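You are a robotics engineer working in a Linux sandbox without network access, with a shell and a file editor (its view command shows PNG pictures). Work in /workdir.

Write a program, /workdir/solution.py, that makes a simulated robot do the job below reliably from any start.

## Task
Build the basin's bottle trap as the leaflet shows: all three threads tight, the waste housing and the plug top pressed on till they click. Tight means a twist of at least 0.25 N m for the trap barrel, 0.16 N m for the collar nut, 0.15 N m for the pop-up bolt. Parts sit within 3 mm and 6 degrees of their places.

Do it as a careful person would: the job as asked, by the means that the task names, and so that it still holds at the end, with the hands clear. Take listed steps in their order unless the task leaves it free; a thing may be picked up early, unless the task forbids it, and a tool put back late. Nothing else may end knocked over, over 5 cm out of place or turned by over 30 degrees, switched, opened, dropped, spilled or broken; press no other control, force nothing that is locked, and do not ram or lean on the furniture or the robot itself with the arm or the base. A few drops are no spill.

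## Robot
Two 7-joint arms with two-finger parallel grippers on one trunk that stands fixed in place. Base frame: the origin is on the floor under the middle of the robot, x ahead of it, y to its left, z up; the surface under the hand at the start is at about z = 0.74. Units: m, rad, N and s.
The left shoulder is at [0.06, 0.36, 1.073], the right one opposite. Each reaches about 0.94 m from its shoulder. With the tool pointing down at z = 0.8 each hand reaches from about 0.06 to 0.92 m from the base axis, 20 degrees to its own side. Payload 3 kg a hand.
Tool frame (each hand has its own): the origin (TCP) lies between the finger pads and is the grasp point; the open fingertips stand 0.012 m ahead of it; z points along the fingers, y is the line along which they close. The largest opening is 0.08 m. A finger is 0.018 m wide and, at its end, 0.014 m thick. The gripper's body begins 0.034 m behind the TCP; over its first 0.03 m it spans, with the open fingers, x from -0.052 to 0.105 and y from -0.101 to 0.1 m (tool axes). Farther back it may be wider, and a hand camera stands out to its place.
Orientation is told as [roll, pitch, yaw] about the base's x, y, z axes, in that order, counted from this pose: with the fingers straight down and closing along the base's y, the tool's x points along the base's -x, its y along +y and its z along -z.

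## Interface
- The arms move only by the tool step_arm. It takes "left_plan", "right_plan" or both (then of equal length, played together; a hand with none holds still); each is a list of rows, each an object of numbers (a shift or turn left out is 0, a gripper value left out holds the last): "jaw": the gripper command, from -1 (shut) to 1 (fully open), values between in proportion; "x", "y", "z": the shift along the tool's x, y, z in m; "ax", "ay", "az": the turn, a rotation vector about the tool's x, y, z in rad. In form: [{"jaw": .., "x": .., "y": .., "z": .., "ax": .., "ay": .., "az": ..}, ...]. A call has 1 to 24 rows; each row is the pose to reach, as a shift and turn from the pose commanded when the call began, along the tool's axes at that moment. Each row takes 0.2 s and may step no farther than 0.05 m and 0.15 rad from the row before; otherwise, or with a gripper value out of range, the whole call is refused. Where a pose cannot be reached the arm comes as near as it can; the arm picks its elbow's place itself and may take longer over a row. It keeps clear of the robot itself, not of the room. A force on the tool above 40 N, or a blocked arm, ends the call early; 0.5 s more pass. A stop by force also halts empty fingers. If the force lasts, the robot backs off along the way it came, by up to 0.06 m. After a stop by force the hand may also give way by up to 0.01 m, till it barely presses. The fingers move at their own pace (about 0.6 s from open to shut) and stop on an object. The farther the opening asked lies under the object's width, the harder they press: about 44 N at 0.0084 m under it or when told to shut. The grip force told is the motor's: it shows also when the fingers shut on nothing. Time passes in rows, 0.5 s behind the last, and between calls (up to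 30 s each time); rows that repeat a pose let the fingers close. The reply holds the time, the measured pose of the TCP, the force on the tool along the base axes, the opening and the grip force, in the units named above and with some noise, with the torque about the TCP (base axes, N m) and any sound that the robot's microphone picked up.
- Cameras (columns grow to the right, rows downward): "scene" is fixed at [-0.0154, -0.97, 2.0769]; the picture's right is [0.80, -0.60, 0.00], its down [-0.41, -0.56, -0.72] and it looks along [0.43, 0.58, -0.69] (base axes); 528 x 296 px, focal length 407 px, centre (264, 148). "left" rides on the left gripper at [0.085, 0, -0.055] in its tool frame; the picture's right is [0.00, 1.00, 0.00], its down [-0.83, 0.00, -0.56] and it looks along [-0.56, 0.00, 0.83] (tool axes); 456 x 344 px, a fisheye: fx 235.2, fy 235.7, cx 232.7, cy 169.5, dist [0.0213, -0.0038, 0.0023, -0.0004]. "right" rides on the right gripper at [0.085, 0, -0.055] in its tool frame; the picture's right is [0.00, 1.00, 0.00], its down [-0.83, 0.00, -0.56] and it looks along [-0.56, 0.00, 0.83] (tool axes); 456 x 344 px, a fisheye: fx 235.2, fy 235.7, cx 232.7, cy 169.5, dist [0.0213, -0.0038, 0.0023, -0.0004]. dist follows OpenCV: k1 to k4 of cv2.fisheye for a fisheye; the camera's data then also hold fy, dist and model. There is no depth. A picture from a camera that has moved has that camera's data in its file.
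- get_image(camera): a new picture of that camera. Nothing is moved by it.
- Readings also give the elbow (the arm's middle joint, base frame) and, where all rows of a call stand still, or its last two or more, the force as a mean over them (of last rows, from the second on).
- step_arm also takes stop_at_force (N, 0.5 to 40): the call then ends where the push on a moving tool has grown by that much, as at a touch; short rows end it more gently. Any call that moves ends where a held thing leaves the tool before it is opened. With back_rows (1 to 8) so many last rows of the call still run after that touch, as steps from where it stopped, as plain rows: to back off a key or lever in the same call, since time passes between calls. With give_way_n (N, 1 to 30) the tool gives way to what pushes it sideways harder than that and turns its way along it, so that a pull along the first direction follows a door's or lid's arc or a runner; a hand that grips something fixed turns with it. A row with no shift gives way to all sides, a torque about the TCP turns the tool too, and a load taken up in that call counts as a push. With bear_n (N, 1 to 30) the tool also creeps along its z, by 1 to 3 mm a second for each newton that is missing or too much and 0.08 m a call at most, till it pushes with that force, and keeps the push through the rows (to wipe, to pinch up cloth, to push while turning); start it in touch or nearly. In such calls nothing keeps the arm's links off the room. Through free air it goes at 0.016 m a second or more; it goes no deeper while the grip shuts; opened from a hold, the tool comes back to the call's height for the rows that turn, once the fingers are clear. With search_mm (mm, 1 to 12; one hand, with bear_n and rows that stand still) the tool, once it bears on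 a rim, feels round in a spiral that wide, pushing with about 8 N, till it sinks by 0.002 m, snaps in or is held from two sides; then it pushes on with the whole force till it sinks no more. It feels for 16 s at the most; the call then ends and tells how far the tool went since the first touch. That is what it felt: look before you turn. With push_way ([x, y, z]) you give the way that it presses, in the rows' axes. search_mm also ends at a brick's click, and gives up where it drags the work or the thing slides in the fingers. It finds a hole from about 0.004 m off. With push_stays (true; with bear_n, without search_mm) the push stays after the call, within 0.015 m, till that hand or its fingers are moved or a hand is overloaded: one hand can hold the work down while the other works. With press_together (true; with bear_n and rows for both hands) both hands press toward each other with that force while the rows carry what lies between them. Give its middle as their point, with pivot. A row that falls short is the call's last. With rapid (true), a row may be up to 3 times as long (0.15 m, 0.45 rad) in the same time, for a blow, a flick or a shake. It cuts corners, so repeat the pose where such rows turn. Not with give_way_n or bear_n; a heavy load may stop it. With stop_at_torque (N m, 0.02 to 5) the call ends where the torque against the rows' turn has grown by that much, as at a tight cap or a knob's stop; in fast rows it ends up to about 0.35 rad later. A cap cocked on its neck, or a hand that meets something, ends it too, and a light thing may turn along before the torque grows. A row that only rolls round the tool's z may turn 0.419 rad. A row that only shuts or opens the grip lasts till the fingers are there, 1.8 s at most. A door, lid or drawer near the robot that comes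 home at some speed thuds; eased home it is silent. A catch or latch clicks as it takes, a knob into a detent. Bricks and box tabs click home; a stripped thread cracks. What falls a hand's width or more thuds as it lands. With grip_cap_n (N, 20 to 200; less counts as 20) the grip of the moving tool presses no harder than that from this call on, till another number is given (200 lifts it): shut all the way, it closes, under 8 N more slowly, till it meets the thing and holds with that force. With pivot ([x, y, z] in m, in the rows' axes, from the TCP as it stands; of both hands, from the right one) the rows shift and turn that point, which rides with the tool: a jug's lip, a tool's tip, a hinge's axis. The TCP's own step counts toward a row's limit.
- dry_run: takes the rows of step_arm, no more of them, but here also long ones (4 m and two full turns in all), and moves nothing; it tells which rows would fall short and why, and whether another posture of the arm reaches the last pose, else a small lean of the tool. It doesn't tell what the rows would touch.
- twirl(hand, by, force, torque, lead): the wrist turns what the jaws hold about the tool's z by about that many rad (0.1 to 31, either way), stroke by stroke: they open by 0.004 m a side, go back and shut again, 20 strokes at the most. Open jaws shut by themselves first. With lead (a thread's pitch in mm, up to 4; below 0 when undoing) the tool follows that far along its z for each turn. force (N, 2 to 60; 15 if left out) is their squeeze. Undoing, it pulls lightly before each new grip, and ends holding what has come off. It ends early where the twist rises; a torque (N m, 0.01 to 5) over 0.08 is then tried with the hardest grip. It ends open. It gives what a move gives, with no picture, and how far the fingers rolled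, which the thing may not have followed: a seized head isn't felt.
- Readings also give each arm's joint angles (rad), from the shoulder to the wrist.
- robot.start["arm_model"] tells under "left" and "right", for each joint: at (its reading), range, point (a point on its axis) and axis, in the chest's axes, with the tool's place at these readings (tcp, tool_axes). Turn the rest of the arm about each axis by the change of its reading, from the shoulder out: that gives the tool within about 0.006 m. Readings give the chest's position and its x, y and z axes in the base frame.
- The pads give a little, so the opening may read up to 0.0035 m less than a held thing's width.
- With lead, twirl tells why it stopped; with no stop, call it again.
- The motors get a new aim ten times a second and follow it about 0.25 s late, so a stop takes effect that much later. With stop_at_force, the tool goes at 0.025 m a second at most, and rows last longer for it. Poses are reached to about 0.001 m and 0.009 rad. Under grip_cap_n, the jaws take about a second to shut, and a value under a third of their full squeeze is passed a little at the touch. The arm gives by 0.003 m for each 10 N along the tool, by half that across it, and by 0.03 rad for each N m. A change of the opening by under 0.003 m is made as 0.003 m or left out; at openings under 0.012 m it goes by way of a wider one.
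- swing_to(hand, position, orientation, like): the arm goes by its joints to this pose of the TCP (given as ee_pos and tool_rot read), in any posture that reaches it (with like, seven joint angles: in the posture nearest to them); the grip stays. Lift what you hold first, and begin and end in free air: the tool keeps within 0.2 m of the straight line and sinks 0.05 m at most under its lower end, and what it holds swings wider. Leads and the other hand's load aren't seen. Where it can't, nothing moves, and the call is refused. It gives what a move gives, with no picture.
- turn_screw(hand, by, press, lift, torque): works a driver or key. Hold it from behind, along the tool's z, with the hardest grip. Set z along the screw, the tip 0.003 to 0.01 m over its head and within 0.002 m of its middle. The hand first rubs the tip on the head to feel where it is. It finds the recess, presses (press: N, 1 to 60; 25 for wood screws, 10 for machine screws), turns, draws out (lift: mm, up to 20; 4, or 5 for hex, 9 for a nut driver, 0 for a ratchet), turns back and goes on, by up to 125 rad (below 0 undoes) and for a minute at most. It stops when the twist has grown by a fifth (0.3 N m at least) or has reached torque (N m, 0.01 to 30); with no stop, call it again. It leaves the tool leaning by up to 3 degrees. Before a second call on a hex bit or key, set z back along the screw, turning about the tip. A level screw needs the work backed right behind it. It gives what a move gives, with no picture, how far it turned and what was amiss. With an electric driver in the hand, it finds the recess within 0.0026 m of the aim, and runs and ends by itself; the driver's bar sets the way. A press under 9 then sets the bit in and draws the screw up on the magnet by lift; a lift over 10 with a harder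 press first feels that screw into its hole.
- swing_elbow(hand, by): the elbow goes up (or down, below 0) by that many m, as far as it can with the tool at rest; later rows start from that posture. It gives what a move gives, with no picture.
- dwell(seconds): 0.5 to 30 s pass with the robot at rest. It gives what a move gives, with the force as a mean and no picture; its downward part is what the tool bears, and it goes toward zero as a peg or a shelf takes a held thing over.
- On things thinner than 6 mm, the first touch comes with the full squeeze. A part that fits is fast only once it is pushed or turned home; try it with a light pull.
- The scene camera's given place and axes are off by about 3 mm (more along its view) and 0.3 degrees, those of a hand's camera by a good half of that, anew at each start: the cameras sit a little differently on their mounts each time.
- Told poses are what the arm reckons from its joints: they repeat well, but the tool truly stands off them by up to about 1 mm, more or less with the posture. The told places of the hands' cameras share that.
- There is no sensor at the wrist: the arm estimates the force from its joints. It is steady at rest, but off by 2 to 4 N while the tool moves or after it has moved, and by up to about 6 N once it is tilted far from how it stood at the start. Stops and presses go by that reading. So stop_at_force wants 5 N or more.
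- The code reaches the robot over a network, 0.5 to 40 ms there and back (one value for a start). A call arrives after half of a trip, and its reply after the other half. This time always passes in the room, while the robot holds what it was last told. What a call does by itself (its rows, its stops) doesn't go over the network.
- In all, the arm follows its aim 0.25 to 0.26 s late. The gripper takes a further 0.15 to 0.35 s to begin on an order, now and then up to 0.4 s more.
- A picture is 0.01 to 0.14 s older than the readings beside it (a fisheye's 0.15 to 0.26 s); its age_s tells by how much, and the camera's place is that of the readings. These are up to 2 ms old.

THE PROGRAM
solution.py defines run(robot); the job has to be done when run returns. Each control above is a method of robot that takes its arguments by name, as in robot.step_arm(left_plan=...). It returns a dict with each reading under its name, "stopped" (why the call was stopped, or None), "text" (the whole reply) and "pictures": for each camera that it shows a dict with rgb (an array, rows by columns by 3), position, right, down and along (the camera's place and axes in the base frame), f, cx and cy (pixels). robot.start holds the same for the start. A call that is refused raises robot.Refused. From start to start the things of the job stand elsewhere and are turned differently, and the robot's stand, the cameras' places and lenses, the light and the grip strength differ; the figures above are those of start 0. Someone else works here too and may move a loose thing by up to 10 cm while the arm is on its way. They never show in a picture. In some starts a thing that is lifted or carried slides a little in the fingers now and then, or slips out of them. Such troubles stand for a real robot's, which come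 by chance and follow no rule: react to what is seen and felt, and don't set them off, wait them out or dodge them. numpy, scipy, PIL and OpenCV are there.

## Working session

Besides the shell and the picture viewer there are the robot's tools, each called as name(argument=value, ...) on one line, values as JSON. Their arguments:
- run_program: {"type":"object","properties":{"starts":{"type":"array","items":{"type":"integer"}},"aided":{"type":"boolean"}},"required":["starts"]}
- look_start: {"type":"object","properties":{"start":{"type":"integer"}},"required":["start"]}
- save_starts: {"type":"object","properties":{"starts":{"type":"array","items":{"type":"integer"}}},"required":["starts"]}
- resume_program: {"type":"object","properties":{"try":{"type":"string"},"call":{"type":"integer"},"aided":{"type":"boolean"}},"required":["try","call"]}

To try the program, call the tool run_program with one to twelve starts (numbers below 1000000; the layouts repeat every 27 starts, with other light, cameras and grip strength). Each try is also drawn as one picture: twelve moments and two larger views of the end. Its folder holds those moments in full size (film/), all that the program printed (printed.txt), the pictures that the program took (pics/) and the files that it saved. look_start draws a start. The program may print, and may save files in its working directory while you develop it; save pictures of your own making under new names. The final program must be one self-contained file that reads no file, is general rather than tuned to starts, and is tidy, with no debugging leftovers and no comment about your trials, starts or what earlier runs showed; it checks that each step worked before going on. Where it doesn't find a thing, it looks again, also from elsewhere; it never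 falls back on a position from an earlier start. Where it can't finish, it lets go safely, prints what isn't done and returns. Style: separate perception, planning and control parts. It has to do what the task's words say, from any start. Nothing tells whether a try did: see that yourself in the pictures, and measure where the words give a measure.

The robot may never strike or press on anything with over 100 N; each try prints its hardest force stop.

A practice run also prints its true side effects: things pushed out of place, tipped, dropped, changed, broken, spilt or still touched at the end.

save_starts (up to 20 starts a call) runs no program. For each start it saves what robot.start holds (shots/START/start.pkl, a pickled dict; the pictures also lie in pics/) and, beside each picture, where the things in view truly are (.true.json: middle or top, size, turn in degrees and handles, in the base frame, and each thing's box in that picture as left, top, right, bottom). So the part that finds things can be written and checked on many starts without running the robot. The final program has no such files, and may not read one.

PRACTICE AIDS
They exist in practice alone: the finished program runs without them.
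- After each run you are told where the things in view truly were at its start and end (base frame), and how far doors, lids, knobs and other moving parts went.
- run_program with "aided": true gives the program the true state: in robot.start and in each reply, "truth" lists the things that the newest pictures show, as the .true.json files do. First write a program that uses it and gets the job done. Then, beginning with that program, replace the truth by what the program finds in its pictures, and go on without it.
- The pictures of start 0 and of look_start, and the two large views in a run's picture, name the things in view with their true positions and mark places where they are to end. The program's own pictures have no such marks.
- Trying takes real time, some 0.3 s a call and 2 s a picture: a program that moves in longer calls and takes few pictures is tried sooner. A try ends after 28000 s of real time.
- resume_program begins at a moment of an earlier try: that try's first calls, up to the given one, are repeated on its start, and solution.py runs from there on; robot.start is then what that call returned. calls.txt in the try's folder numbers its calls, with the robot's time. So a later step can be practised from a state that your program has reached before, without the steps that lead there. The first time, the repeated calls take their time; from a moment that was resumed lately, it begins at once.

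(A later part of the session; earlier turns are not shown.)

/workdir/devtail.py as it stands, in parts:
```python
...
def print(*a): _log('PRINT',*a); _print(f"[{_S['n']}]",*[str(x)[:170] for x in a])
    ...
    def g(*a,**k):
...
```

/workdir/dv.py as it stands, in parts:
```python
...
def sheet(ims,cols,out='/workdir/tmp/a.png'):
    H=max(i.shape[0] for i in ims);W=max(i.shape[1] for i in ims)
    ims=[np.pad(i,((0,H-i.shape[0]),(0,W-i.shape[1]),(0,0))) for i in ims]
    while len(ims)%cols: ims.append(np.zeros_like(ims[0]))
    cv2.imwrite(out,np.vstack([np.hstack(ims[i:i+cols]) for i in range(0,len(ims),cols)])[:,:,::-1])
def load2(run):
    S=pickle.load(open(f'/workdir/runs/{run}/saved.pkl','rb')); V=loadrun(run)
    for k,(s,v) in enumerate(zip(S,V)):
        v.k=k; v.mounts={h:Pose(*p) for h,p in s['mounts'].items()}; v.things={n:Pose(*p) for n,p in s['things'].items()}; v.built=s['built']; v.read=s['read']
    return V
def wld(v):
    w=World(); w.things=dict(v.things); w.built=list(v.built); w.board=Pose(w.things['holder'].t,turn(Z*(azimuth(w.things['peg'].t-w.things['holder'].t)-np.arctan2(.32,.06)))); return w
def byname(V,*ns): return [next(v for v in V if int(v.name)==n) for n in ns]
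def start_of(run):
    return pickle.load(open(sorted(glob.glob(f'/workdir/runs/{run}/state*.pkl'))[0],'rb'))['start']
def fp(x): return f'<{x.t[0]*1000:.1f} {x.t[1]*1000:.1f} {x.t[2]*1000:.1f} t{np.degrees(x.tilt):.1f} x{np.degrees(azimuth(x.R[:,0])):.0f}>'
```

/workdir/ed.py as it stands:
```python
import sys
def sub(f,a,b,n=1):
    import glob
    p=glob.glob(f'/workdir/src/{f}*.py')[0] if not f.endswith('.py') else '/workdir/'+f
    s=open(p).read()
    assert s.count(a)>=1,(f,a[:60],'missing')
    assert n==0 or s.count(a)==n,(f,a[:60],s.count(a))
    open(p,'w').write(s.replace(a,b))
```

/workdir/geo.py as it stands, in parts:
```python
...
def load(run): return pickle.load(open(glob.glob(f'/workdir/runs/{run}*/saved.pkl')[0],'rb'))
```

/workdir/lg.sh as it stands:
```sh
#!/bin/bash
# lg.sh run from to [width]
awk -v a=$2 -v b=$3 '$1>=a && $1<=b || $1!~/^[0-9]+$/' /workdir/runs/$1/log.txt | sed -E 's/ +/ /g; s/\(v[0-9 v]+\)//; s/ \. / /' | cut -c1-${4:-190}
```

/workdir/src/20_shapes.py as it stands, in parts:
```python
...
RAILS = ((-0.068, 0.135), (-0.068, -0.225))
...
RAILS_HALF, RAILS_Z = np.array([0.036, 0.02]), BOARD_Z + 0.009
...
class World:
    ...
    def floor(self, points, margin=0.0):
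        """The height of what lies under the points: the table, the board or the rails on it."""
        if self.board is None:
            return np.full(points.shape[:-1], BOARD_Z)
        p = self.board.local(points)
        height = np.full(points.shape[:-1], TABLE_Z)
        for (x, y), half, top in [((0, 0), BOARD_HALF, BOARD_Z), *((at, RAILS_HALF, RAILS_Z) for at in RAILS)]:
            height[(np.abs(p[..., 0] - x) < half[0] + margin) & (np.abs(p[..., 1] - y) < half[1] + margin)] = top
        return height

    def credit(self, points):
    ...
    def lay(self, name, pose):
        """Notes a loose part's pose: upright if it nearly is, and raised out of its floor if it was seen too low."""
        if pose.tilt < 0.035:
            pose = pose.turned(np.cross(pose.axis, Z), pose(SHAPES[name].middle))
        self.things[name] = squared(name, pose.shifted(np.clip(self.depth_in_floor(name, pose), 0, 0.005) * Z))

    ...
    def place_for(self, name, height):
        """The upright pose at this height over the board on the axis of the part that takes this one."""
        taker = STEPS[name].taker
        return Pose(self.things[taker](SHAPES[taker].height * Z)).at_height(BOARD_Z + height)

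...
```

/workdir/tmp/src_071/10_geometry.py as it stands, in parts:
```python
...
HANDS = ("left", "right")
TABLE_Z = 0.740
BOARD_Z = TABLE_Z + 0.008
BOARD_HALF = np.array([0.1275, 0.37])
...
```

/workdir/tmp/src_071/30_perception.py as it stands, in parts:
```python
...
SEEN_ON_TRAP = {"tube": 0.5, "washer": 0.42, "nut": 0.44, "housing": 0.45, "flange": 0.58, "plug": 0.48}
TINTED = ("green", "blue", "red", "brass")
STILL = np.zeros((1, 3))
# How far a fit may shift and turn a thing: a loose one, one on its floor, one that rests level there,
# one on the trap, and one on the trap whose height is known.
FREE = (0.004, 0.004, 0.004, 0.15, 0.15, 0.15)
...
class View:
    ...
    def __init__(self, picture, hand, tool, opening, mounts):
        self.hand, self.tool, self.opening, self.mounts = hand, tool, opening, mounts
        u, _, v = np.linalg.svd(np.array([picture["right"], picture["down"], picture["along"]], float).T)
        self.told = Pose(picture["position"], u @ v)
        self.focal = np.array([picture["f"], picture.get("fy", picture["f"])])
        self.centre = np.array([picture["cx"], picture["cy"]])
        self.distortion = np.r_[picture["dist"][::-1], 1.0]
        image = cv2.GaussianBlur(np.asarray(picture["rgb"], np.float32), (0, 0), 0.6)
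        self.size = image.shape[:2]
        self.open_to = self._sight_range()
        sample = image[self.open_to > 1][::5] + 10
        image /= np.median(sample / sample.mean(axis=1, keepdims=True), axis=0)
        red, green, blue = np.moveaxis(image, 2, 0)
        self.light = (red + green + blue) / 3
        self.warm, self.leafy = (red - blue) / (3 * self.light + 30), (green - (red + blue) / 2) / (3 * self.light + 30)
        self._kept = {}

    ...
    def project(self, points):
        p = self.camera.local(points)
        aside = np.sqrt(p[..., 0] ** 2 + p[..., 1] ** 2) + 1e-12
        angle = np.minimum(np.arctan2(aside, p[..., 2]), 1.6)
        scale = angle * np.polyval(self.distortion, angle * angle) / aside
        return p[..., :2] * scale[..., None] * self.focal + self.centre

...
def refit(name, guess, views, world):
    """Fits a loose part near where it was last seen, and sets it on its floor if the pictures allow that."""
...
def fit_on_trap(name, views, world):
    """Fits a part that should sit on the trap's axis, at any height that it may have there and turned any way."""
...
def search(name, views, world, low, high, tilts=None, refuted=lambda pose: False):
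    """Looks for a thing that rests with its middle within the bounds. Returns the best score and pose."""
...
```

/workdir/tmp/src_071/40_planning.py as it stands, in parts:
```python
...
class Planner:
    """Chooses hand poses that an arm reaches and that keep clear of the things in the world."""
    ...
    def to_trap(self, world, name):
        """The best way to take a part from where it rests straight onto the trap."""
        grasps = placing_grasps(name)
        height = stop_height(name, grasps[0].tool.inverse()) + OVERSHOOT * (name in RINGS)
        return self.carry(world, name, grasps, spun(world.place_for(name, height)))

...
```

View /workdir/tmp/a.png

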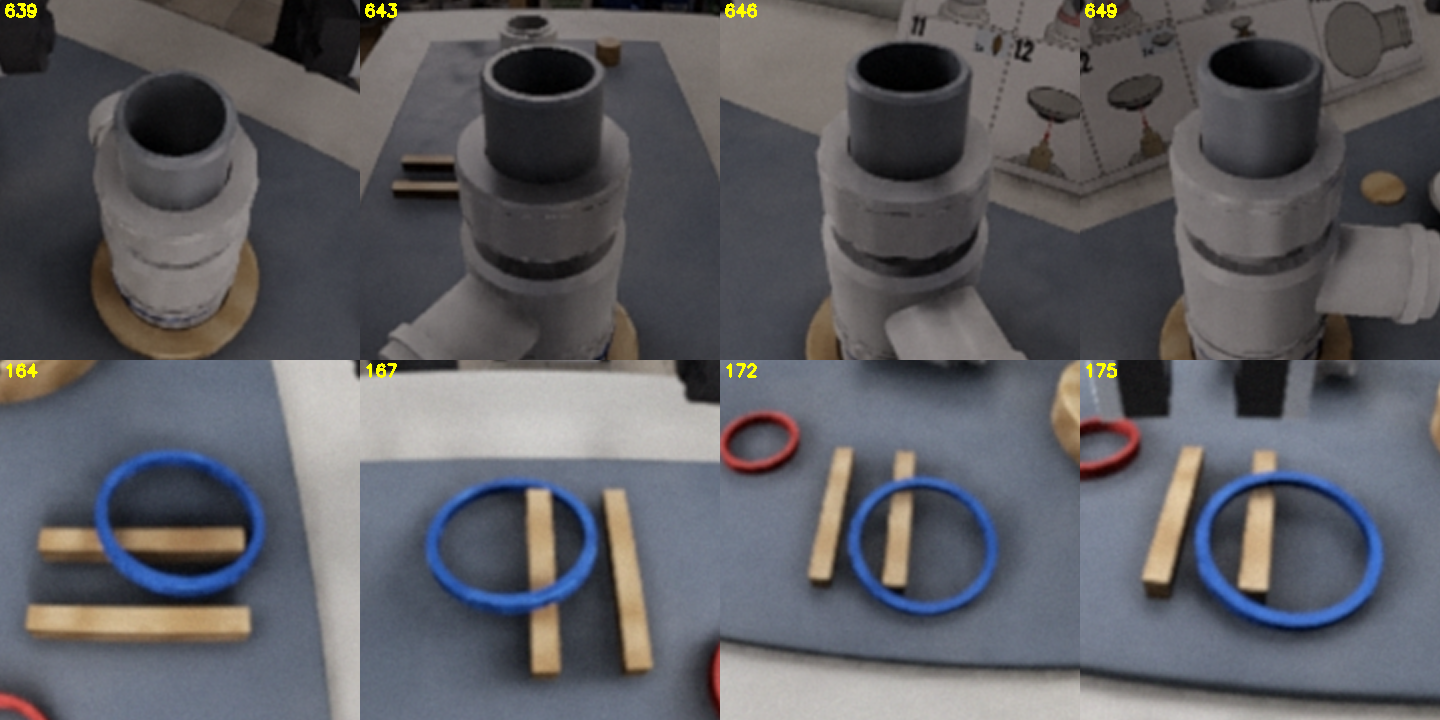

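```bash
cd /workdir && ls runs/*/saved.pkl | wc -l && cat > tmp/bright.py <<'E'
import sys,time,glob; sys.path.insert(0,'/workdir')
from dv import *
import os
for f in sorted(glob.glob('runs/071_*/saved.pkl')+glob.glob('runs/064_*/saved.pkl')+glob.glob('runs/062_*/saved.pkl')):
    run=f.split('/')[1]
    try: S=pickle.load(open(f,'rb'))
    except Exception as e: print(run,e); continue
    out=[]
    for h in HANDS:
        L=np.array([np.percentile(np.asarray(s['pic']['rgb'],np.float32).mean(axis=2)[::3,::3],(50,90,98)) for s in S if s['cam']==h])
        out.append(f"{h[0]} first3 {L[:3,1].round().astype(int)} p90 {np.percentile(L[:,1],(2,50,98)).round().astype(int)} p98 {np.percentile(L[:,2],(2,50,98)).round().astype(int)}")
    print(run,' | '.join(out))
E
python tmp/bright.py
```

```text
89
064_start447 l first3 [212 221 199] p90 [177 203 225] p98 [194 231 249] | r first3 [178 167 175] p90 [158 173 191] p98 [181 199 223]
071_start459 l first3 [180 199 186] p90 [165 192 217] p98 [193 223 252] | r first3 [182 171 174] p90 [138 176 209] p98 [166 206 235]
071_start460 l first3 [216 217 217] p90 [187 215 241] p98 [217 235 255] | r first3 [197 199 188] p90 [171 208 236] p98 [198 234 255]
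071_start462 l first3 [231 214 190] p90 [178 209 235] p98 [207 234 254] | r first3 [103 107 101] p90 [ 93 102 116] p98 [ 99 112 128]
071_start464 l first3 [210 190 196] p90 [173 195 230] p98 [197 218 245] | r first3 [200 188 191] p90 [154 188 207] p98 [177 212 235]
071_start466 l first3 [252 254 227] p90 [216 239 254] p98 [239 255 255] | r first3 [201 188 193] p90 [164 189 218] p98 [188 210 240]
071_start468 l first3 [230 222 226] p90 [186 214 247] p98 [211 238 255] | r first3 [186 203 184] p90 [154 185 212] p98 [181 220 242]
071_start470 l first3 [184 183 202] p90 [170 186 216] p98 [185 206 238] | r first3 [179 177 178] p90 [142 173 202] p98 [168 196 221]
071_start472 l first3 [233 208 224] p90 [193 220 243] p98 [218 248 255] | r first3 [230 234 219] p90 [180 222 253] p98 [211 247 255]
071_start474 l first3 [226 240 221] p90 [192 218 251] p98 [212 238 255] | r first3 [207 189 184] p90 [173 207 232] p98 [197 224 242]
071_start476 l first3 [204 219 193] p90 [176 201 223] p98 [197 224 245] | r first3 [209 204 200] p90 [157 200 224] p98 [191 232 255]
071_start479 l first3 [159 174 185] p90 [152 170 195] p98 [170 185 213] | r first3 [203 185 186] p90 [145 185 220] p98 [175 210 248]
071_start484 l first3 [224 215 208] p90 [175 200 237] p98 [211 234 255] | r first3 [214 207 190] p90 [152 203 237] p98 [202 235 255]
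```

```bash
cd /workdir && grep -n "floor(\|RAILS" src/*.py | cut -c1-190 && sed -n '/^def dropped/,/^def patches/p' src/30_perception.py && cat > tmp/rails.py <<'E'
import sys; sys.path.insert(0,'/workdir')
from dv import *
V=load2('071_start462'); ims=[]
for n,pl in((164,0),(167,0),(172,0),(175,0)):
    v=byname(V,n)[0]; w=wld(v); c=w.board(np.array([*RAILS[pl],0.009])); sc=4
    im=cv2.resize(np.ascontiguousarray(v.rgb),None,fx=sc,fy=sc,interpolation=cv2.INTER_CUBIC)
    for s in(-1,1):
        P=w.board(np.array([[RAILS[pl][0]+a*0.036,RAILS[pl][1]+s*0.016+b*0.004,0.009] for a,b in((-1,-1),(1,-1),(1,1),(-1,1))]))
        cv2.polylines(im,[np.rint((v.project(P)+.5)*sc).astype(np.int32)],True,(255,0,0),1)
    u=((v.project(c)+.5)*sc).astype(int); im=np.pad(im,((300,300),(300,300),(0,0))); ims.append(im[u[1]+60:u[1]+540,u[0]+60:u[0]+540])
sheet(ims,4)
E
python tmp/rails.py
```

```text
src/20_shapes.py:52:RAILS = ((-0.068, 0.135), (-0.068, -0.225))
src/20_shapes.py:54:RAILS_HALF, RAILS_Z = np.array([0.036, 0.02]), BOARD_Z + 0.009
src/20_shapes.py:149:    def floor(self, points, margin=0.0):
src/20_shapes.py:155:        for (x, y), half, top in [((0, 0), BOARD_HALF, BOARD_Z), *((at, RAILS_HALF, RAILS_Z) for at in RAILS)]:
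src/20_shapes.py:168:    def depth_in_floor(self, name, pose):
src/20_shapes.py:171:        floor = self.floor(pose(SHAPES[name].middle[None])) if level else self.floor(skin, -0.003)
src/20_shapes.py:178:        self.things[name] = squared(name, pose.shifted(np.clip(self.depth_in_floor(name, pose), 0, 0.005) * Z))
src/30_perception.py:297:        lift = world.depth_in_floor(name, rest)
src/30_perception.py:302:                    and (world.floor(skin, -0.004) - skin[:, 2]).max() < 0.0035):
src/30_perception.py:432:    return rest.shifted(world.depth_in_floor(name, rest) * Z)
src/30_perception.py:438:    above, near = skin[:, 2] - world.floor(skin, -0.004), skin[:, 2] - world.floor(skin, 0.004)
src/30_perception.py:458:            shifts = grid + (world.floor(centre + grid) - BOARD_Z)[:, None] * Z
src/40_planning.py:279:        tight = (points[..., 2] - radii - world.floor(points, 0.001)).min(axis=1)
src/40_planning.py:387:            *(np.linalg.norm(np.maximum(np.abs(local[:, :2] - at) - RAILS_HALF, 0), axis=1) + 0.01 for at in RAILS),
src/60_job.py:64:        for name, place in zip(("seal", "gasket"), RAILS):
def dropped(name, pose, world):
    """The pose in which a part comes to rest when it is let go in this one just over its floor."""
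    R = nearest_rest(name, pose)
    rest = Pose(pose(SHAPES[name].middle) - R @ SHAPES[name].middle, R)
    return rest.shifted(world.depth_in_floor(name, rest) * Z)


def is_possible(name, pose, world):
    """Whether a thing could rest so: on the floor, and not within another."""
    skin = pose(SHAPES[name].skin)
    above, near = skin[:, 2] - world.floor(skin, -0.004), skin[:, 2] - world.floor(skin, 0.004)
    if above.min() < -0.006 or near.min() > 0.012:
        return False
    return all((SHAPES[other].distance(place.local(skin)) < -0.001).mean() < 0.03
               for other, place in world.others(name))


def patches(name, rest, views, world, low, high):
```

View /workdir/tmp/a.png

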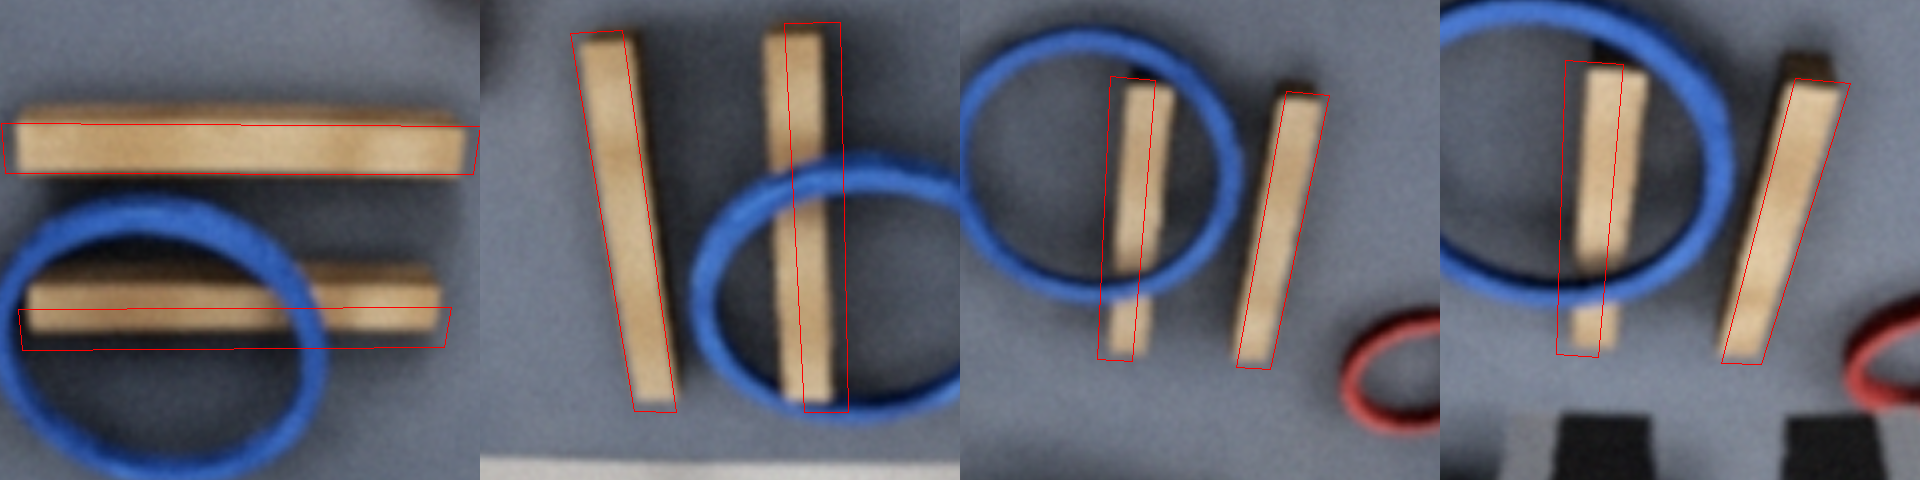

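```bash
cd /workdir && cat > tmp/ed_072.py <<'E'
import sys; sys.path.insert(0,'/workdir')
from ed import sub
sub('20','''RAILS_HALF, RAILS_Z = np.array([0.036, 0.02]), BOARD_Z + 0.009''','''RAILS_HALF, RAILS_GAP, RAILS_Z = np.array([0.036, 0.02]), 0.024, BOARD_Z + 0.009''')
sub('20','''        """The height of what lies under the points: the table, the board or the rails on it."""
''','''        """The height of what lies under the points: the table, the board or a pair of rails on it.

        The margin widens them. Only where it narrows them does the gap within a pair count.
        """
''')
sub('20','''        height = np.full(points.shape[:-1], TABLE_Z)
        for (x, y), half, top in [((0, 0), BOARD_HALF, BOARD_Z), *((at, RAILS_HALF, RAILS_Z) for at in RAILS)]:
            height[(np.abs(p[..., 0] - x) < half[0] + margin) & (np.abs(p[..., 1] - y) < half[1] + margin)] = top
        return height
''','''        height, rails = np.full(points.shape[:-1], TABLE_Z), (RAILS_HALF, RAILS_GAP * (margin < 0), RAILS_Z)
        for (x, y), half, gap, top in [((0, 0), BOARD_HALF, 0, BOARD_Z), *((at, *rails) for at in RAILS)]:
            along, across = np.abs(p[..., 0] - x), np.abs(p[..., 1] - y)
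            height[(along < half[0] + margin) & (across < half[1] + margin) & (across >= gap / 2)] = top
        return height
''')
sub('30','''        sample = image[self.open_to > 1][::5] + 10
''','''        image *= max(BRIGHT / np.percentile(image[self.open_to > 1][::5].mean(axis=1), 90), 1)
        sample = image[self.open_to > 1][::5] + 10
''')
sub('30','''TINTED = ("green", "blue", "red", "brass")
''','''TINTED = ("green", "blue", "red", "brass")
# A dark picture is brightened till a tenth of it is lighter than this.
BRIGHT = 185
''')
E
python tmp/ed_072.py; ls shots | wc -l; ls shots | tr '\n' ' '; ls shots/$(ls shots | head -1) shots/$(ls shots | head -1)/pics; cat > tmp/t462b.py <<'E'
import sys,time; sys.path.insert(0,'/workdir')
from dv import *
V=load2('071_start462'); pl=Planner(start_of('071_start462'))
for a,b in((637,643),(637,649),(650,658)):
    vs=[v for v in V if a<=int(v.name)<=b]; w=wld(vs[-1]); w.things['nut']=w.place_for('nut',0.115)
    s,p=fit_on_trap('nut',vs,w); print(a,b,len(vs),round(s,3),fp(p))
vs=byname(V,164,167); w=wld(vs[-1]); s,p=refit('seal',w.things['seal'],vs,w); w.lay('seal',p); print(s,fp(p),fp(w.things['seal']))
c=pl.to_trap(w,'seal'); print(c and (c.cost,c.hand,fp(w.things['seal']@c.grasp.tool)))
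for n in(172,175,198,201,250):
    s,p=refit('seal',w.things['seal'],byname(V,n),w); print(n,round(s,3),fp(p))
E
python tmp/t462b.py
```

```text
30
0 1 10 11 12 13 14 15 16 17 18 19 2 20 21 22 23 24 25 26 27 28 3 4 5 54 6 7 8 9 shots/0:
pics
start.pkl

shots/0/pics:
000_left.json
000_left.png
000_left.true.json
000_right.json
000_right.png
000_right.true.json
000_scene.json
000_scene.png
000_scene.true.json
637 643 2 0.627 <742.3 69.9 861.9 t0.2 x-0>
637 649 4 0.614 <742.5 69.5 862.3 t0.4 x0>
650 658 3 0.65 <742.6 69.8 862.5 t0.3 x0>
0.6681191116690435 <659.8 180.6 752.4 t9.9 x25> <659.8 180.6 752.4 t9.9 x23>
(np.float64(0.10890235845818988), 'left', '<661.5 152.8 764.9 t170.1 x8>')
172 0.681 <660.1 180.6 752.4 t9.1 x23>
175 0.725 <660.0 180.6 752.3 t9.7 x23>
198 0.613 <660.3 180.8 752.3 t9.8 x23>
201 0.651 <660.1 180.6 752.3 t9.9 x23>
250 0.675 <660.2 180.9 752.6 t8.7 x23>
```

save_starts(starts=[700000,700001,700002,700003,700004,700005,700006,700007,700008,700009,700010,700011,700012,700013,700014,700015,700016,700017,700018,700019])

```text
shots/700000: start.pkl, pics/000_scene.true.json, pics/000_right.true.json, pics/000_left.true.json
shots/700001: start.pkl, pics/000_scene.true.json, pics/000_right.true.json, pics/000_left.true.json
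shots/700002: start.pkl, pics/000_scene.true.json, pics/000_right.true.json, pics/000_left.true.json
shots/700003: start.pkl, pics/000_scene.true.json, pics/000_right.true.json, pics/000_left.true.json
shots/700004: start.pkl, pics/000_scene.true.json, pics/000_right.true.json, pics/000_left.true.json
shots/700005: start.pkl, pics/000_scene.true.json, pics/000_right.true.json, pics/000_left.true.json
shots/700006: start.pkl, pics/000_scene.true.json, pics/000_right.true.json, pics/000_left.true.json
shots/700007: start.pkl, pics/000_scene.true.json, pics/000_right.true.json, pics/000_left.true.json
shots/700008: start.pkl, pics/000_scene.true.json, pics/000_right.true.json, pics/000_left.true.json
shots/700009: start.pkl, pics/000_scene.true.json, pics/000_right.true.json, pics/000_left.true.json
shots/700010: start.pkl, pics/000_scene.true.json, pics/000_right.true.json, pics/000_left.true.json
shots/700011: start.pkl, pics/000_scene.true.json, pics/000_right.true.json, pics/000_left.true.json
shots/700012: start.pkl, pics/000_scene.true.json, pics/000_right.true.json, pics/000_left.true.json
shots/700013: start.pkl, pics/000_scene.true.json, pics/000_right.true.json, pics/000_left.true.json
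shots/700014: start.pkl, pics/000_scene.true.json, pics/000_right.true.json, pics/000_left.true.json
shots/700015: start.pkl, pics/000_scene.true.json, pics/000_right.true.json, pics/000_left.true.json
shots/700016: start.pkl, pics/000_scene.true.json, pics/000_right.true.json, pics/000_left.true.json
shots/700017: start.pkl, pics/000_scene.true.json, pics/000_right.true.json, pics/000_left.true.json
shots/700018: start.pkl, pics/000_scene.true.json, pics/000_right.true.json, pics/000_left.true.json
shots/700019: start.pkl, pics/000_scene.true.json, pics/000_right.true.json, pics/000_left.true.json
```

```bash
cd /workdir && cat > tmp/camstat.py <<'E'
import glob,pickle,numpy as np,cv2
R=[]
for f in glob.glob('shots/*/start.pkl'):
    s=pickle.load(open(f,'rb'))
    for h in('left','right'):
        im=np.asarray(s['pictures'][h]['rgb'],np.float32); g=im.mean(axis=2); p=np.percentile(g,90)
        m=np.median((im/(g[...,None]+1))[g>60],axis=0)
        hp=g-cv2.GaussianBlur(g,(0,0),1.0); grain=np.median(np.abs(hp))/p*200
        gx=np.hypot(cv2.Sobel(g,cv2.CV_32F,1,0),cv2.Sobel(g,cv2.CV_32F,0,1)); b=cv2.GaussianBlur(g,(0,0),2); gb=np.hypot(cv2.Sobel(b,cv2.CV_32F,1,0),cv2.Sobel(b,cv2.CV_32F,0,1))
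        R.append((f.split('/')[1]+h[0],p,(g>250).mean(),m[0]-m[2],m[1]-1,grain,np.percentile(gx,99)/np.percentile(gb,99)))
for k,n in enumerate(('p90','sat','warm','leafy','grain','sharp'),1):
    S=sorted(R,key=lambda r:r[k]); print(n,[(r[0],round(float(r[k]),2)) for r in S[:4]],round(float(S[len(S)//2][k]),2),[(r[0],round(float(r[k]),2)) for r in S[-4:]])
E
python tmp/camstat.py
```

```text
p90 [('15l', 156.0), ('700014l', 159.33), ('1l', 169.67), ('1r', 171.0)] 204.0 [('10l', 248.0), ('4l', 252.33), ('17l', 253.67), ('0l', 254.0)]
sat [('700012l', 0.0), ('3l', 0.0), ('3r', 0.0), ('700011l', 0.0)] 0.0 [('11r', 0.09), ('4l', 0.13), ('17l', 0.15), ('0l', 0.2)]
warm [('700001r', -0.11), ('700000r', -0.08), ('10r', -0.08), ('700014r', -0.06)] 0.06 [('1l', 0.2), ('700010l', 0.21), ('26r', 0.22), ('15l', 0.39)]
leafy [('15l', -0.03), ('700010l', -0.02), ('11r', -0.02), ('8l', -0.02)] 0.0 [('700017l', 0.02), ('1l', 0.02), ('17l', 0.02), ('54l', 0.02)]
grain [('700013r', 0.62), ('700009r', 0.64), ('700008r', 0.64), ('23l', 0.64)] 1.12 [('9l', 1.75), ('700002r', 1.98), ('18l', 1.98), ('15l', 2.12)]
sharp [('700013r', 1.75), ('22l', 1.77), ('2r', 1.79), ('8r', 1.8)] 2.21 [('14l', 2.73), ('0r', 2.73), ('27r', 2.76), ('700002r', 2.94)]
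```

```bash
cd /workdir && ./lg.sh 071_start474 335 420 200 | grep -v 'look_at\|swing\|strains\|inspect' | cut -c1-200 | head -50; echo; ./lg.sh 071_start484 420 445 200 | grep -v 'look_at\|swing\|strains\|inspect' | cut -c1-200 | head -24
```

```text
 337 588 travel left <788.9 -24.8 962.0 t162.0 x120> 0.08
 341 595 fit_on_trap tube  -> (0.6845 <790.9 -27.9 810.0 t0.3 x-0>) mid[0.7908, -0.0281, 0.859] TRUTH [0.79, -0.029, 0.859] t0 y167.0 
 341 595 ===== washer real1753 cpu302
 341 595 to_trap washer -> Carry(2.5 left G<-9.3 -14.5 15.4 t165.0 x150>w0.0048) 
 341 595 travel left <863.4 214.4 861.6 t165.0 x150> 0.0152 (washer)
 345 600 refit washer <883.9 222.5 747.9 t0.0 x-0>  -> (0.7615 <881.9 223.1 747.9 t0.0 x-0>) mid[0.8818, 0.2231, 0.7513] TRUTH [0.881, 0.222, 0.751] t0 y-136.0 
 345 600 travel left <863.4 214.4 811.6 t165.0 x150> 0.0152 (washer)
 348 601 refit washer <881.9 223.1 747.9 t0.0 x-0>  -> (0.7713 <881.9 223.1 748.0 t0.0 x-0>) mid[0.8819, 0.2231, 0.7514] TRUTH [0.881, 0.222, 0.751] t0 y-136.0 
 348 601 take left washer G<-9.3 -14.5 15.4 t165.0 x150>w0.0048
 350 606 feel left <872.6 208.6 763.4 t165.0 x150> -> <873.0 208.2 763.8 t164.7 x150> at<873.0 208.2 763.8 t164.7 x150> F[-1.5, 2.1, -1.2] 
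 352 608 STOPPED stopped in row 1 (left hand): the force on the tool passed its limit at 40 N (the readings are from after the stop); the commanded pose is now the measured one
 352 608 PRINT While fitting the washer: stopped in row 1 (left hand): the force on the tool passed its limit at 40 N (the readings are from after the stop); the commanded pose is now the measured one
 352 608 recover
 352 608 let_go left 0.0113 0.04
 354 611 relocate washer <881.9 223.1 748.0 t0.0 x-0>
 354 611 find washer <881.9 223.1 748.0 t0.0 x-0>
 354 611 travel left <828.9 237.3 930.2 t180.0 x165> 0.08
 358 615 travel left <887.0 223.1 939.7 t162.0 x-0> 0.08
 362 622 search washer  [0.7519, 0.0931] [1.0119, 0.3531] -> (0.7946 <880.4 225.9 748.3 t1.3 x0>) mid[0.8803, 0.2259, 0.7517] TRUTH [0.88, 0.225, 0.751] t0 y-130.0 
 362 622 ===== washer real1779 cpu303
 362 622 travel left <860.6 225.9 827.0 t162.0 x-0> 0.08
 365 624 travel left <860.4 245.9 824.2 t162.0 x135> 0.08
 368 629 refit washer <880.3 225.9 748.3 t0.0 x0>  -> (0.784 <880.3 225.4 748.1 t0.0 x0>) mid[0.8803, 0.2254, 0.7515] TRUTH [0.88, 0.225, 0.751] t0 y-130.0 
 368 629 to_trap washer -> Carry(2.4 left G<-0.8 17.2 15.4 t165.0 x-0>w0.0048) 
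 368 629 travel left <853.6 242.6 860.1 t165.0 x0> 0.0152 (washer)
 372 639 refit washer <880.3 225.4 748.1 t0.0 x0>  -> (0.7596 <880.1 225.4 747.9 t0.0 x0>) mid[0.8801, 0.2254, 0.7513] TRUTH [0.88, 0.225, 0.751] t0 y-130.0 
 372 639 travel left <866.5 242.6 811.8 t165.0 x0> 0.0152 (washer)
 375 641 refit washer <880.1 225.4 747.9 t0.0 x0>  -> (0.7748 <880.1 225.4 748.0 t0.0 x0>) mid[0.8801, 0.2254, 0.7514] TRUTH [0.88, 0.225, 0.751] t0 y-130.0 
 375 641 take left washer G<-0.8 17.2 15.4 t165.0 x-0>w0.0048
 379 647 feel left <879.3 242.6 763.4 t165.0 x0> -> <879.1 242.5 763.4 t164.9 x-0> at<879.1 242.5 763.4 t164.9 x-0> F[1.2, 1.7, -1.1] 
 380 649 grip left 0.0048 20 -> None w0.0043 f17.8 
 382 650 fit_held washer <-3.2 17.2 15.1 t165.0 x-0>  -> (0.5682 <-3.0 17.7 15.1 t164.1 x0>) d[0.0002, 0.0005, -0.0] a0.015 mid[0.8807, 0.2256, 0.7806] TRUTH [0.882, 0.225, 0.781] t4 y-126.0 
 382 650 hold_as left <-3.0 17.7 15.1 t164.1 x0>
 382 650 put_on left washer [24]
 382 650 travel left <797.2 -11.9 945.4 t164.1 x-26>
 385 655 travel left <789.4 -10.6 945.4 t164.1 x-0>
 388 657 fit_held washer <-3.0 17.7 15.1 t164.1 x0>  -> (0.5223 <-2.8 17.8 15.2 t163.8 x0>) d[0.0003, 0.0001, 0.0001] a0.007 mid[0.7911, -0.0283, 0.9338] TRUTH [0.791, -0.028, 0.935] t3 y-127.0 
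 388 657 fit_slid washer <-3.0 17.7 15.1 t164.1 x0>  -> (0.6193 <-2.0 18.1 14.5 t161.4 x2>) d[0.001, 0.0004, -0.0006] a0.103 mid[0.7917, -0.0283, 0.9347] TRUTH [0.791, -0.028, 0.935] t3 y-127.0 
 388 657 hold_as left <-2.8 17.8 15.2 t163.8 x0>
 388 657 fit_slid washer <-3.0 17.7 15.1 t164.1 x0>  -> (0.6193 <-2.0 18.1 14.5 t161.4 x2>) d[0.001, 0.0004, -0.0006] a0.103 mid[0.7917, -0.0283, 0.9347] TRUTH [0.791, -0.028, 0.935] t3 y-127.0 
 388 657 aim_at tube  ((washer <792.2 -30.0 929.2 t0.7 x-25>) (washer <791.1 -28.3 930.4 t0.4 x-0>)) -> True <791.1 -28.4 810.1 t0.4 x-0>TRUTH [0.79, -0.029, 0.859] t0 y167.0 
 388 657 hook_over left <789.0 -11.0 922.0 t163.8 x-0> <790.6 -28.8 906.7 t0.0 x0>
 390 660 feel left <789.4 -15.4 938.3 t161.9 x-3> -> <789.4 -15.8 938.4 t161.6 x-2> at<789.4 -15.8 938.4 t161.6 x-2> F[0.7, 2.5, -1.3] 
 391 662 feel left <789.4 -15.4 928.3 t161.9 x-3> 0.003 -> <789.4 -15.0 928.4 t162.2 x-3> at<789.4 -15.0 928.4 t162.2 x-3> F[-0.3, 1.4, 0.2] 
 391 662 sink left <789.4 -15.4 928.3 t161.9 x-3> 0.01 0 -> 8.411e-05 
 392 662 feel left <789.3 -13.6 927.3 t161.9 x-3> 0.002 -> <788.7 -14.3 927.2 t161.8 x-2> at<788.7 -14.3 927.2 t161.8 x-2> F[-0.2, 1.6, -0.6] 
 393 664 feel left <789.2 -12.3 924.0 t163.5 x-1> 0.002 -> <789.3 -12.0 924.4 t163.5 x-1> at<789.3 -12.0 924.4 t163.5 x-1> F[1.0, 0.9, -2.1] 
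 394 665 feel left <789.0 -11.0 923.0 t163.8 x-0> 0.002 -> <790.1 -10.9 922.5 t163.7 x0> at<790.1 -10.9 922.5 t163.7 x0> F[1.5, -0.1, -1.6] 
 396 667 feel left <789.0 -11.0 918.0 t163.8 x-0> 0.002 -> <789.4 -10.8 921.7 t163.5 x-0> at<789.4 -10.9 922.0 t163.7 x-0> F[2.3, -0.1, -1.1] 
 396 667 let_go left 0.0125

 422 634 grip left 0.0048 20 -> None w0.0043 f19.4 
 424 635 fit_held washer <0.0 17.2 15.8 t180.0 x180>  -> (0.6568 <-0.3 16.7 15.7 t179.7 x180>) d[-0.0003, -0.0005, -0.0001] a0.006 mid[0.747, 0.3195, 0.7813] TRUTH [0.747, 0.319, 0.781] t1 y34.0 
 424 635 hold_as left <-0.3 16.7 15.7 t179.7 x180>
 424 635 put_on left washer [24]
 424 635 travel left <728.4 -43.4 945.7 t179.7 x136>
 427 640 travel left <723.6 -31.3 945.7 t179.7 x90>
 430 643 fit_held washer <-0.3 16.7 15.7 t179.7 x180>  -> (0.632 <-0.6 16.8 15.5 t179.9 x180>) d[-0.0003, 0.0001, -0.0002] a0.004 mid[0.7408, -0.0307, 0.9337] TRUTH [0.741, -0.03, 0.934] t1 y-56.0 
 430 643 hold_as left <-0.6 16.8 15.5 t179.9 x180>
 430 643 fit_slid washer <-0.3 16.7 15.7 t179.7 x180>  -> (0.612 <-0.5 16.7 14.8 t179.3 x-180>) d[-0.0002, -0.0, -0.0009] a0.014 mid[0.7407, -0.0306, 0.9344] TRUTH [0.741, -0.03, 0.934] t1 y-56.0 
 430 643 aim_at tube  ((washer <740.1 -32.6 930.6 t0.3 x-44>) (washer <740.8 -30.6 930.3 t0.3 x-90>)) -> True <740.5 -31.0 810.4 t0.3 x0>TRUTH [0.741, -0.031, 0.859] t0 y77.0 
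 430 643 hook_over left <724.1 -30.7 920.0 t179.9 x90> <740.9 -31.3 904.5 t0.0 x-90>
 433 646 feel left <728.5 -30.9 936.3 t170.3 x90> -> <726.2 -30.2 935.8 t170.6 x90> at<725.6 -31.1 935.6 t170.7 x90> F[-0.3, -1.2, -0.3] 
 436 649 PRINT While fitting the washer: the left arm fell short of its aim
 436 649 recover
 437 650 set_down left
 437 650 travel left <722.1 239.0 793.4 t179.9 x90>
 441 660 feel left <722.1 239.0 757.4 t179.9 x90> 0.003 -> <722.4 239.0 763.8 t179.8 x90> at<722.4 239.0 763.8 t179.8 x90> F[-0.6, 0.1, -0.8] 
 441 660 let_go left 0.0125
 444 663 refit washer <739.2 238.2 747.9 t0.0 x-90>  -> (0.7123 <739.5 238.6 747.9 t0.0 x-90>) mid[0.7395, 0.2386, 0.7513] TRUTH [0.739, 0.239, 0.751] t0 y-56.0 
 444 663 check_last_step
 444 663 travel left <728.5 -34.8 960.8 t180.0 x15> 0.08
```

```bash
cd /workdir && ./lg.sh 071_start468 915 965 200 | grep -v 'travel\|_leave\|look_at\|swing\|strains' | cut -c1-200 | head -30; echo;  ./lg.sh 071_start470 400 412 200 | grep -v 'look_at\|swing\|strains' | cut -c1-200 | head -20
```

```text
 919 1422 fit_on_trap bolt  -> (0.6504 <741.5 -28.0 910.0 t0.3 x0>) mid[0.7416, -0.0281, 0.94] TRUTH [0.741, -0.029, 0.941] t0 y116.0 
 919 1422 ===== plug real2648 cpu184
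 919 1422 inspect plug
 925 1432 refit plug <746.9 -386.5 749.3 t5.9 x119>  -> (0.6151 <748.9 -387.9 747.9 t0.0 x119>) mid[0.7489, -0.3879, 0.7584] TRUTH [0.748, -0.388, 0.758] t0 y162.0 
 925 1432 refit plug <748.9 -387.9 747.9 t0.0 x119>  -> (0.6182 <748.9 -387.9 747.9 t0.0 x119>) mid[0.7489, -0.3879, 0.7584] TRUTH [0.748, -0.388, 0.758] t0 y162.0 
 925 1432 refit plug <748.9 -387.9 768.9 t180.0 x119>  -> (0.4986 <748.9 -387.4 776.0 t179.0 x119>) mid[0.749, -0.3873, 0.7655] TRUTH [0.748, -0.388, 0.758] t0 y162.0 
 925 1432 turn_over plug
 925 1432 inspect plug
 925 1432 to_free_spot -> Carry(0.0 right G<0.0 -0.0 -2.5 t0.0 x-150>w0.0296) 
 929 1436 refit plug <748.9 -387.4 776.0 t179.0 x119>  -> (0.5298 <749.5 -387.9 777.0 t178.9 x119>) mid[0.7494, -0.3877, 0.7665] TRUTH [0.748, -0.388, 0.758] t0 y162.0 
 929 1436 refit plug <748.9 -387.4 776.0 t179.0 x119>  -> (0.5132 <749.0 -387.5 776.0 t179.0 x119>) mid[0.7491, -0.3873, 0.7655] TRUTH [0.748, -0.388, 0.758] t0 y162.0 
 932 1438 refit plug <749.5 -387.9 777.0 t178.9 x119>  -> (0.5088 <749.2 -387.8 777.3 t179.3 x119>) mid[0.7493, -0.3879, 0.7668] TRUTH [0.748, -0.388, 0.758] t0 y162.0 
 932 1438 refit plug <749.5 -387.9 777.0 t178.9 x119>  -> (0.4998 <749.1 -387.4 776.2 t179.4 x119>) mid[0.7492, -0.3873, 0.7657] TRUTH [0.748, -0.388, 0.758] t0 y162.0 
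 932 1438 take right plug G<0.0 -0.0 -2.5 t0.0 x-150>w0.0296
 934 1443 feel right <749.2 -387.7 779.8 t179.3 x-91> -> <749.1 -388.2 780.7 t179.1 x-91> at<749.1 -388.2 780.7 t179.1 x-91> F[-1.1, 0.5, 0.7] 
 938 1447 PRINT While fitting the plug: the right hand has shut to 0.0000 m, not to 0.0296 m
 938 1447 recover
 938 1447 let_go right 0 0.04
 940 1449 relocate plug <749.2 -387.8 777.3 t179.3 x119>
 940 1449 find plug <749.2 -387.8 777.3 t179.3 x119>
 947 1456 search plug  [0.6193, -0.5179] [0.8793, -0.2579] -> (0.6337 <760.0 -387.0 747.0 t2.0 x0>) mid[0.7603, -0.3872, 0.7575] TRUTH [0.759, -0.388, 0.758] t0 y163.0 
 947 1456 ===== plug real2690 cpu188
 947 1456 inspect plug
 953 1463 refit plug <760.0 -387.0 748.4 t2.0 x147>  -> (0.6708 <760.2 -387.2 746.6 t0.5 x147>) mid[0.7602, -0.3873, 0.7571] TRUTH [0.759, -0.388, 0.758] t0 y163.0 
 953 1463 refit plug <760.2 -387.2 746.6 t0.5 x147>  -> (0.6723 <760.2 -387.2 746.6 t0.5 x147>) mid[0.7602, -0.3873, 0.7571] TRUTH [0.759, -0.388, 0.758] t0 y163.0 
 953 1463 refit plug <760.1 -387.4 767.6 t179.5 x147>  -> (0.4507 <759.9 -387.5 776.0 t179.2 x147>) mid[0.76, -0.3874, 0.7655] TRUTH [0.759, -0.388, 0.758] t0 y163.0 
 953 1463 to_trap plug -> Carry(0.0 right G<0.0 0.0 16.5 t180.0 x150>w0.058) 
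 957 1468 refit plug <760.2 -387.3 748.0 t0.0 x147>  -> (0.6711 <760.5 -387.1 748.0 t0.0 x147>) mid[0.7605, -0.3871, 0.7585] TRUTH [0.759, -0.388, 0.758] t0 y163.0 
 960 1470 refit plug <760.5 -387.1 748.0 t0.0 x147>  -> (0.6413 <760.5 -387.8 747.9 t0.0 x147>) mid[0.7605, -0.3878, 0.7584] TRUTH [0.759, -0.388, 0.758] t0 y163.0 
 960 1470 take right plug G<0.0 0.0 16.5 t180.0 x150>w0.058

 402 568 feel left <734.7 -20.0 936.3 t170.3 x30> -> <732.5 -18.9 936.2 t170.3 x30> at<732.5 -18.5 936.0 t170.3 x30> F[-0.5, 0.3, 0.0] 
 405 570 feel left <734.7 -20.0 926.3 t170.3 x30> 0.003 -> <733.4 -19.1 932.3 t170.4 x30> at<732.3 -17.7 938.5 t170.4 x30> F[-0.3, 0.8, -1.1] 
 405 570 sink left <734.7 -20.0 926.3 t170.3 x30> 0.01 0 -> 0.005968 
 406 572 STOPPED stopped in row 8 (left hand): the held thing left the tool; the commanded pose is now the measured one
 406 572 PRINT While fitting the washer: stopped in row 8 (left hand): the held thing left the tool; the commanded pose is now the measured one
 406 572 recover
 406 572 let_go left 0.0242 0.04
 408 574 PRINT While fitting the washer: the left arm fell short of its aim
 408 574 recover
 408 574 relocate washer None
 408 574 travel left <729.3 -34.2 926.6 t180.0 x15> 0.08
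 412 577 travel left <741.1 -26.4 927.8 t162.0 x90> 0.08
```

```bash
cd /workdir && cat > tmp/short.py <<'E'
import glob,re,numpy as np
for f in sorted(glob.glob('runs/0[5-7]*/log.txt')):
    if f[5:8] in('066','065') or '447' in f: continue
    L=open(f).read().split('\n')
    for i,l in enumerate(L):
        if 'fell short' in l and 'PRINT' in l:
            prev=[x.split(None,2)[2][:75] for x in L[max(i-3,0):i]]
            print(f[5:17],l.split()[0],l.split('PRINT')[1][:30],'|',' | '.join(prev[-2:]))
print()
for f in sorted(glob.glob('runs/071*/log.txt')):
    for l in open(f):
        m=re.search(r'feel \w+ <(\S+) (\S+) (\S+) t(\S+) x(\S+)>.*-> <(\S+) (\S+) (\S+) .*at<(\S+) (\S+) (\S+) .*F(.*)',l)
        if m:
            g,e,a=(np.array([float(m[k+j]) for j in range(3)]) for k in(1,6,9))
            if np.linalg.norm(a-e)>1.5: print(f[5:17],l.split()[0],'goal',g,m[4],m[5],'end-goal',(e-g).round(1),'after-end',(a-e).round(1),m[12])
E
python tmp/short.py
```

```text
051_start270 795  While fitting the bolt: the r | put_on right bolt [24] | travel right <736.6 68.6 1004.5 t90.2 x11>
051_start276 873  While fitting the plug: the r | sink right <739.6 -30.9 977.2 t179.2 x120> 0.013 0.004 -> 0.0002171   | let_go right 0.067
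051_start294 419  While fitting the washer: the | press left <738.8 71.2 891.9 t180.0 x150> 8 False | TEXT heard: thud
051_start294 421  While fitting the washer: the | TEXT heard: thud | TEXT heard: thud
058_start327 158  While fitting the barrel: the | put_on left barrel [24] | travel left <737.1 72.6 902.3 t90.4 x-18>
058_start328 403  While fitting the washer: the | feel left <726.6 -23.2 925.4 t170.2 x60> 0.002 -> 0.002139 at<724.5 -22.6 9 | feel left <725.3 -22.5 922.1 t175.3 x60> 0.002 -> 0.002797 at<727.5 -23.9 9
058_start335 176  While fitting the barrel: the | TEXT left hand would fall short: row 22, 23, 24 (row 22: joint 2, 7 at its  | TEXT left hand would fall short: row 22, 23, 24 (row 22: joint 2, 7 at its 
060_start367 178  While fitting the barrel: the | _leave left | swing left <520.0 450.0 1000.0 t180.0 x180> [-0.0252, -0.1436, -0.1671, 2.4
062_start378 702  While fitting the bolt: the r | put_on right bolt [24] | travel right <738.0 70.3 1004.6 t90.1 x38>
062_start393 373  While fitting the washer: the | feel left <776.5 -43.7 918.8 t152.4 x151> 0.002 -> 0.005461 at<777.1 -44.2  | let_go left 0.0125
071_start470 408  While fitting the washer: the | recover | let_go left 0.0242 0.04
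071_start484 436  While fitting the washer: the | hook_over left <724.1 -30.7 920.0 t179.9 x90> <740.9 -31.3 904.5 t0.0 x-90> | feel left <728.5 -30.9 936.3 t170.3 x90> -> <726.2 -30.2 935.8 t170.6 x90> 

071_start470 405 goal [734.7 -20.  926.3] 170.3 30 end-goal [-1.3  0.9  6. ] after-end [-1.1  1.4  6.2] [-0.3, 0.8, -1.1] 
```

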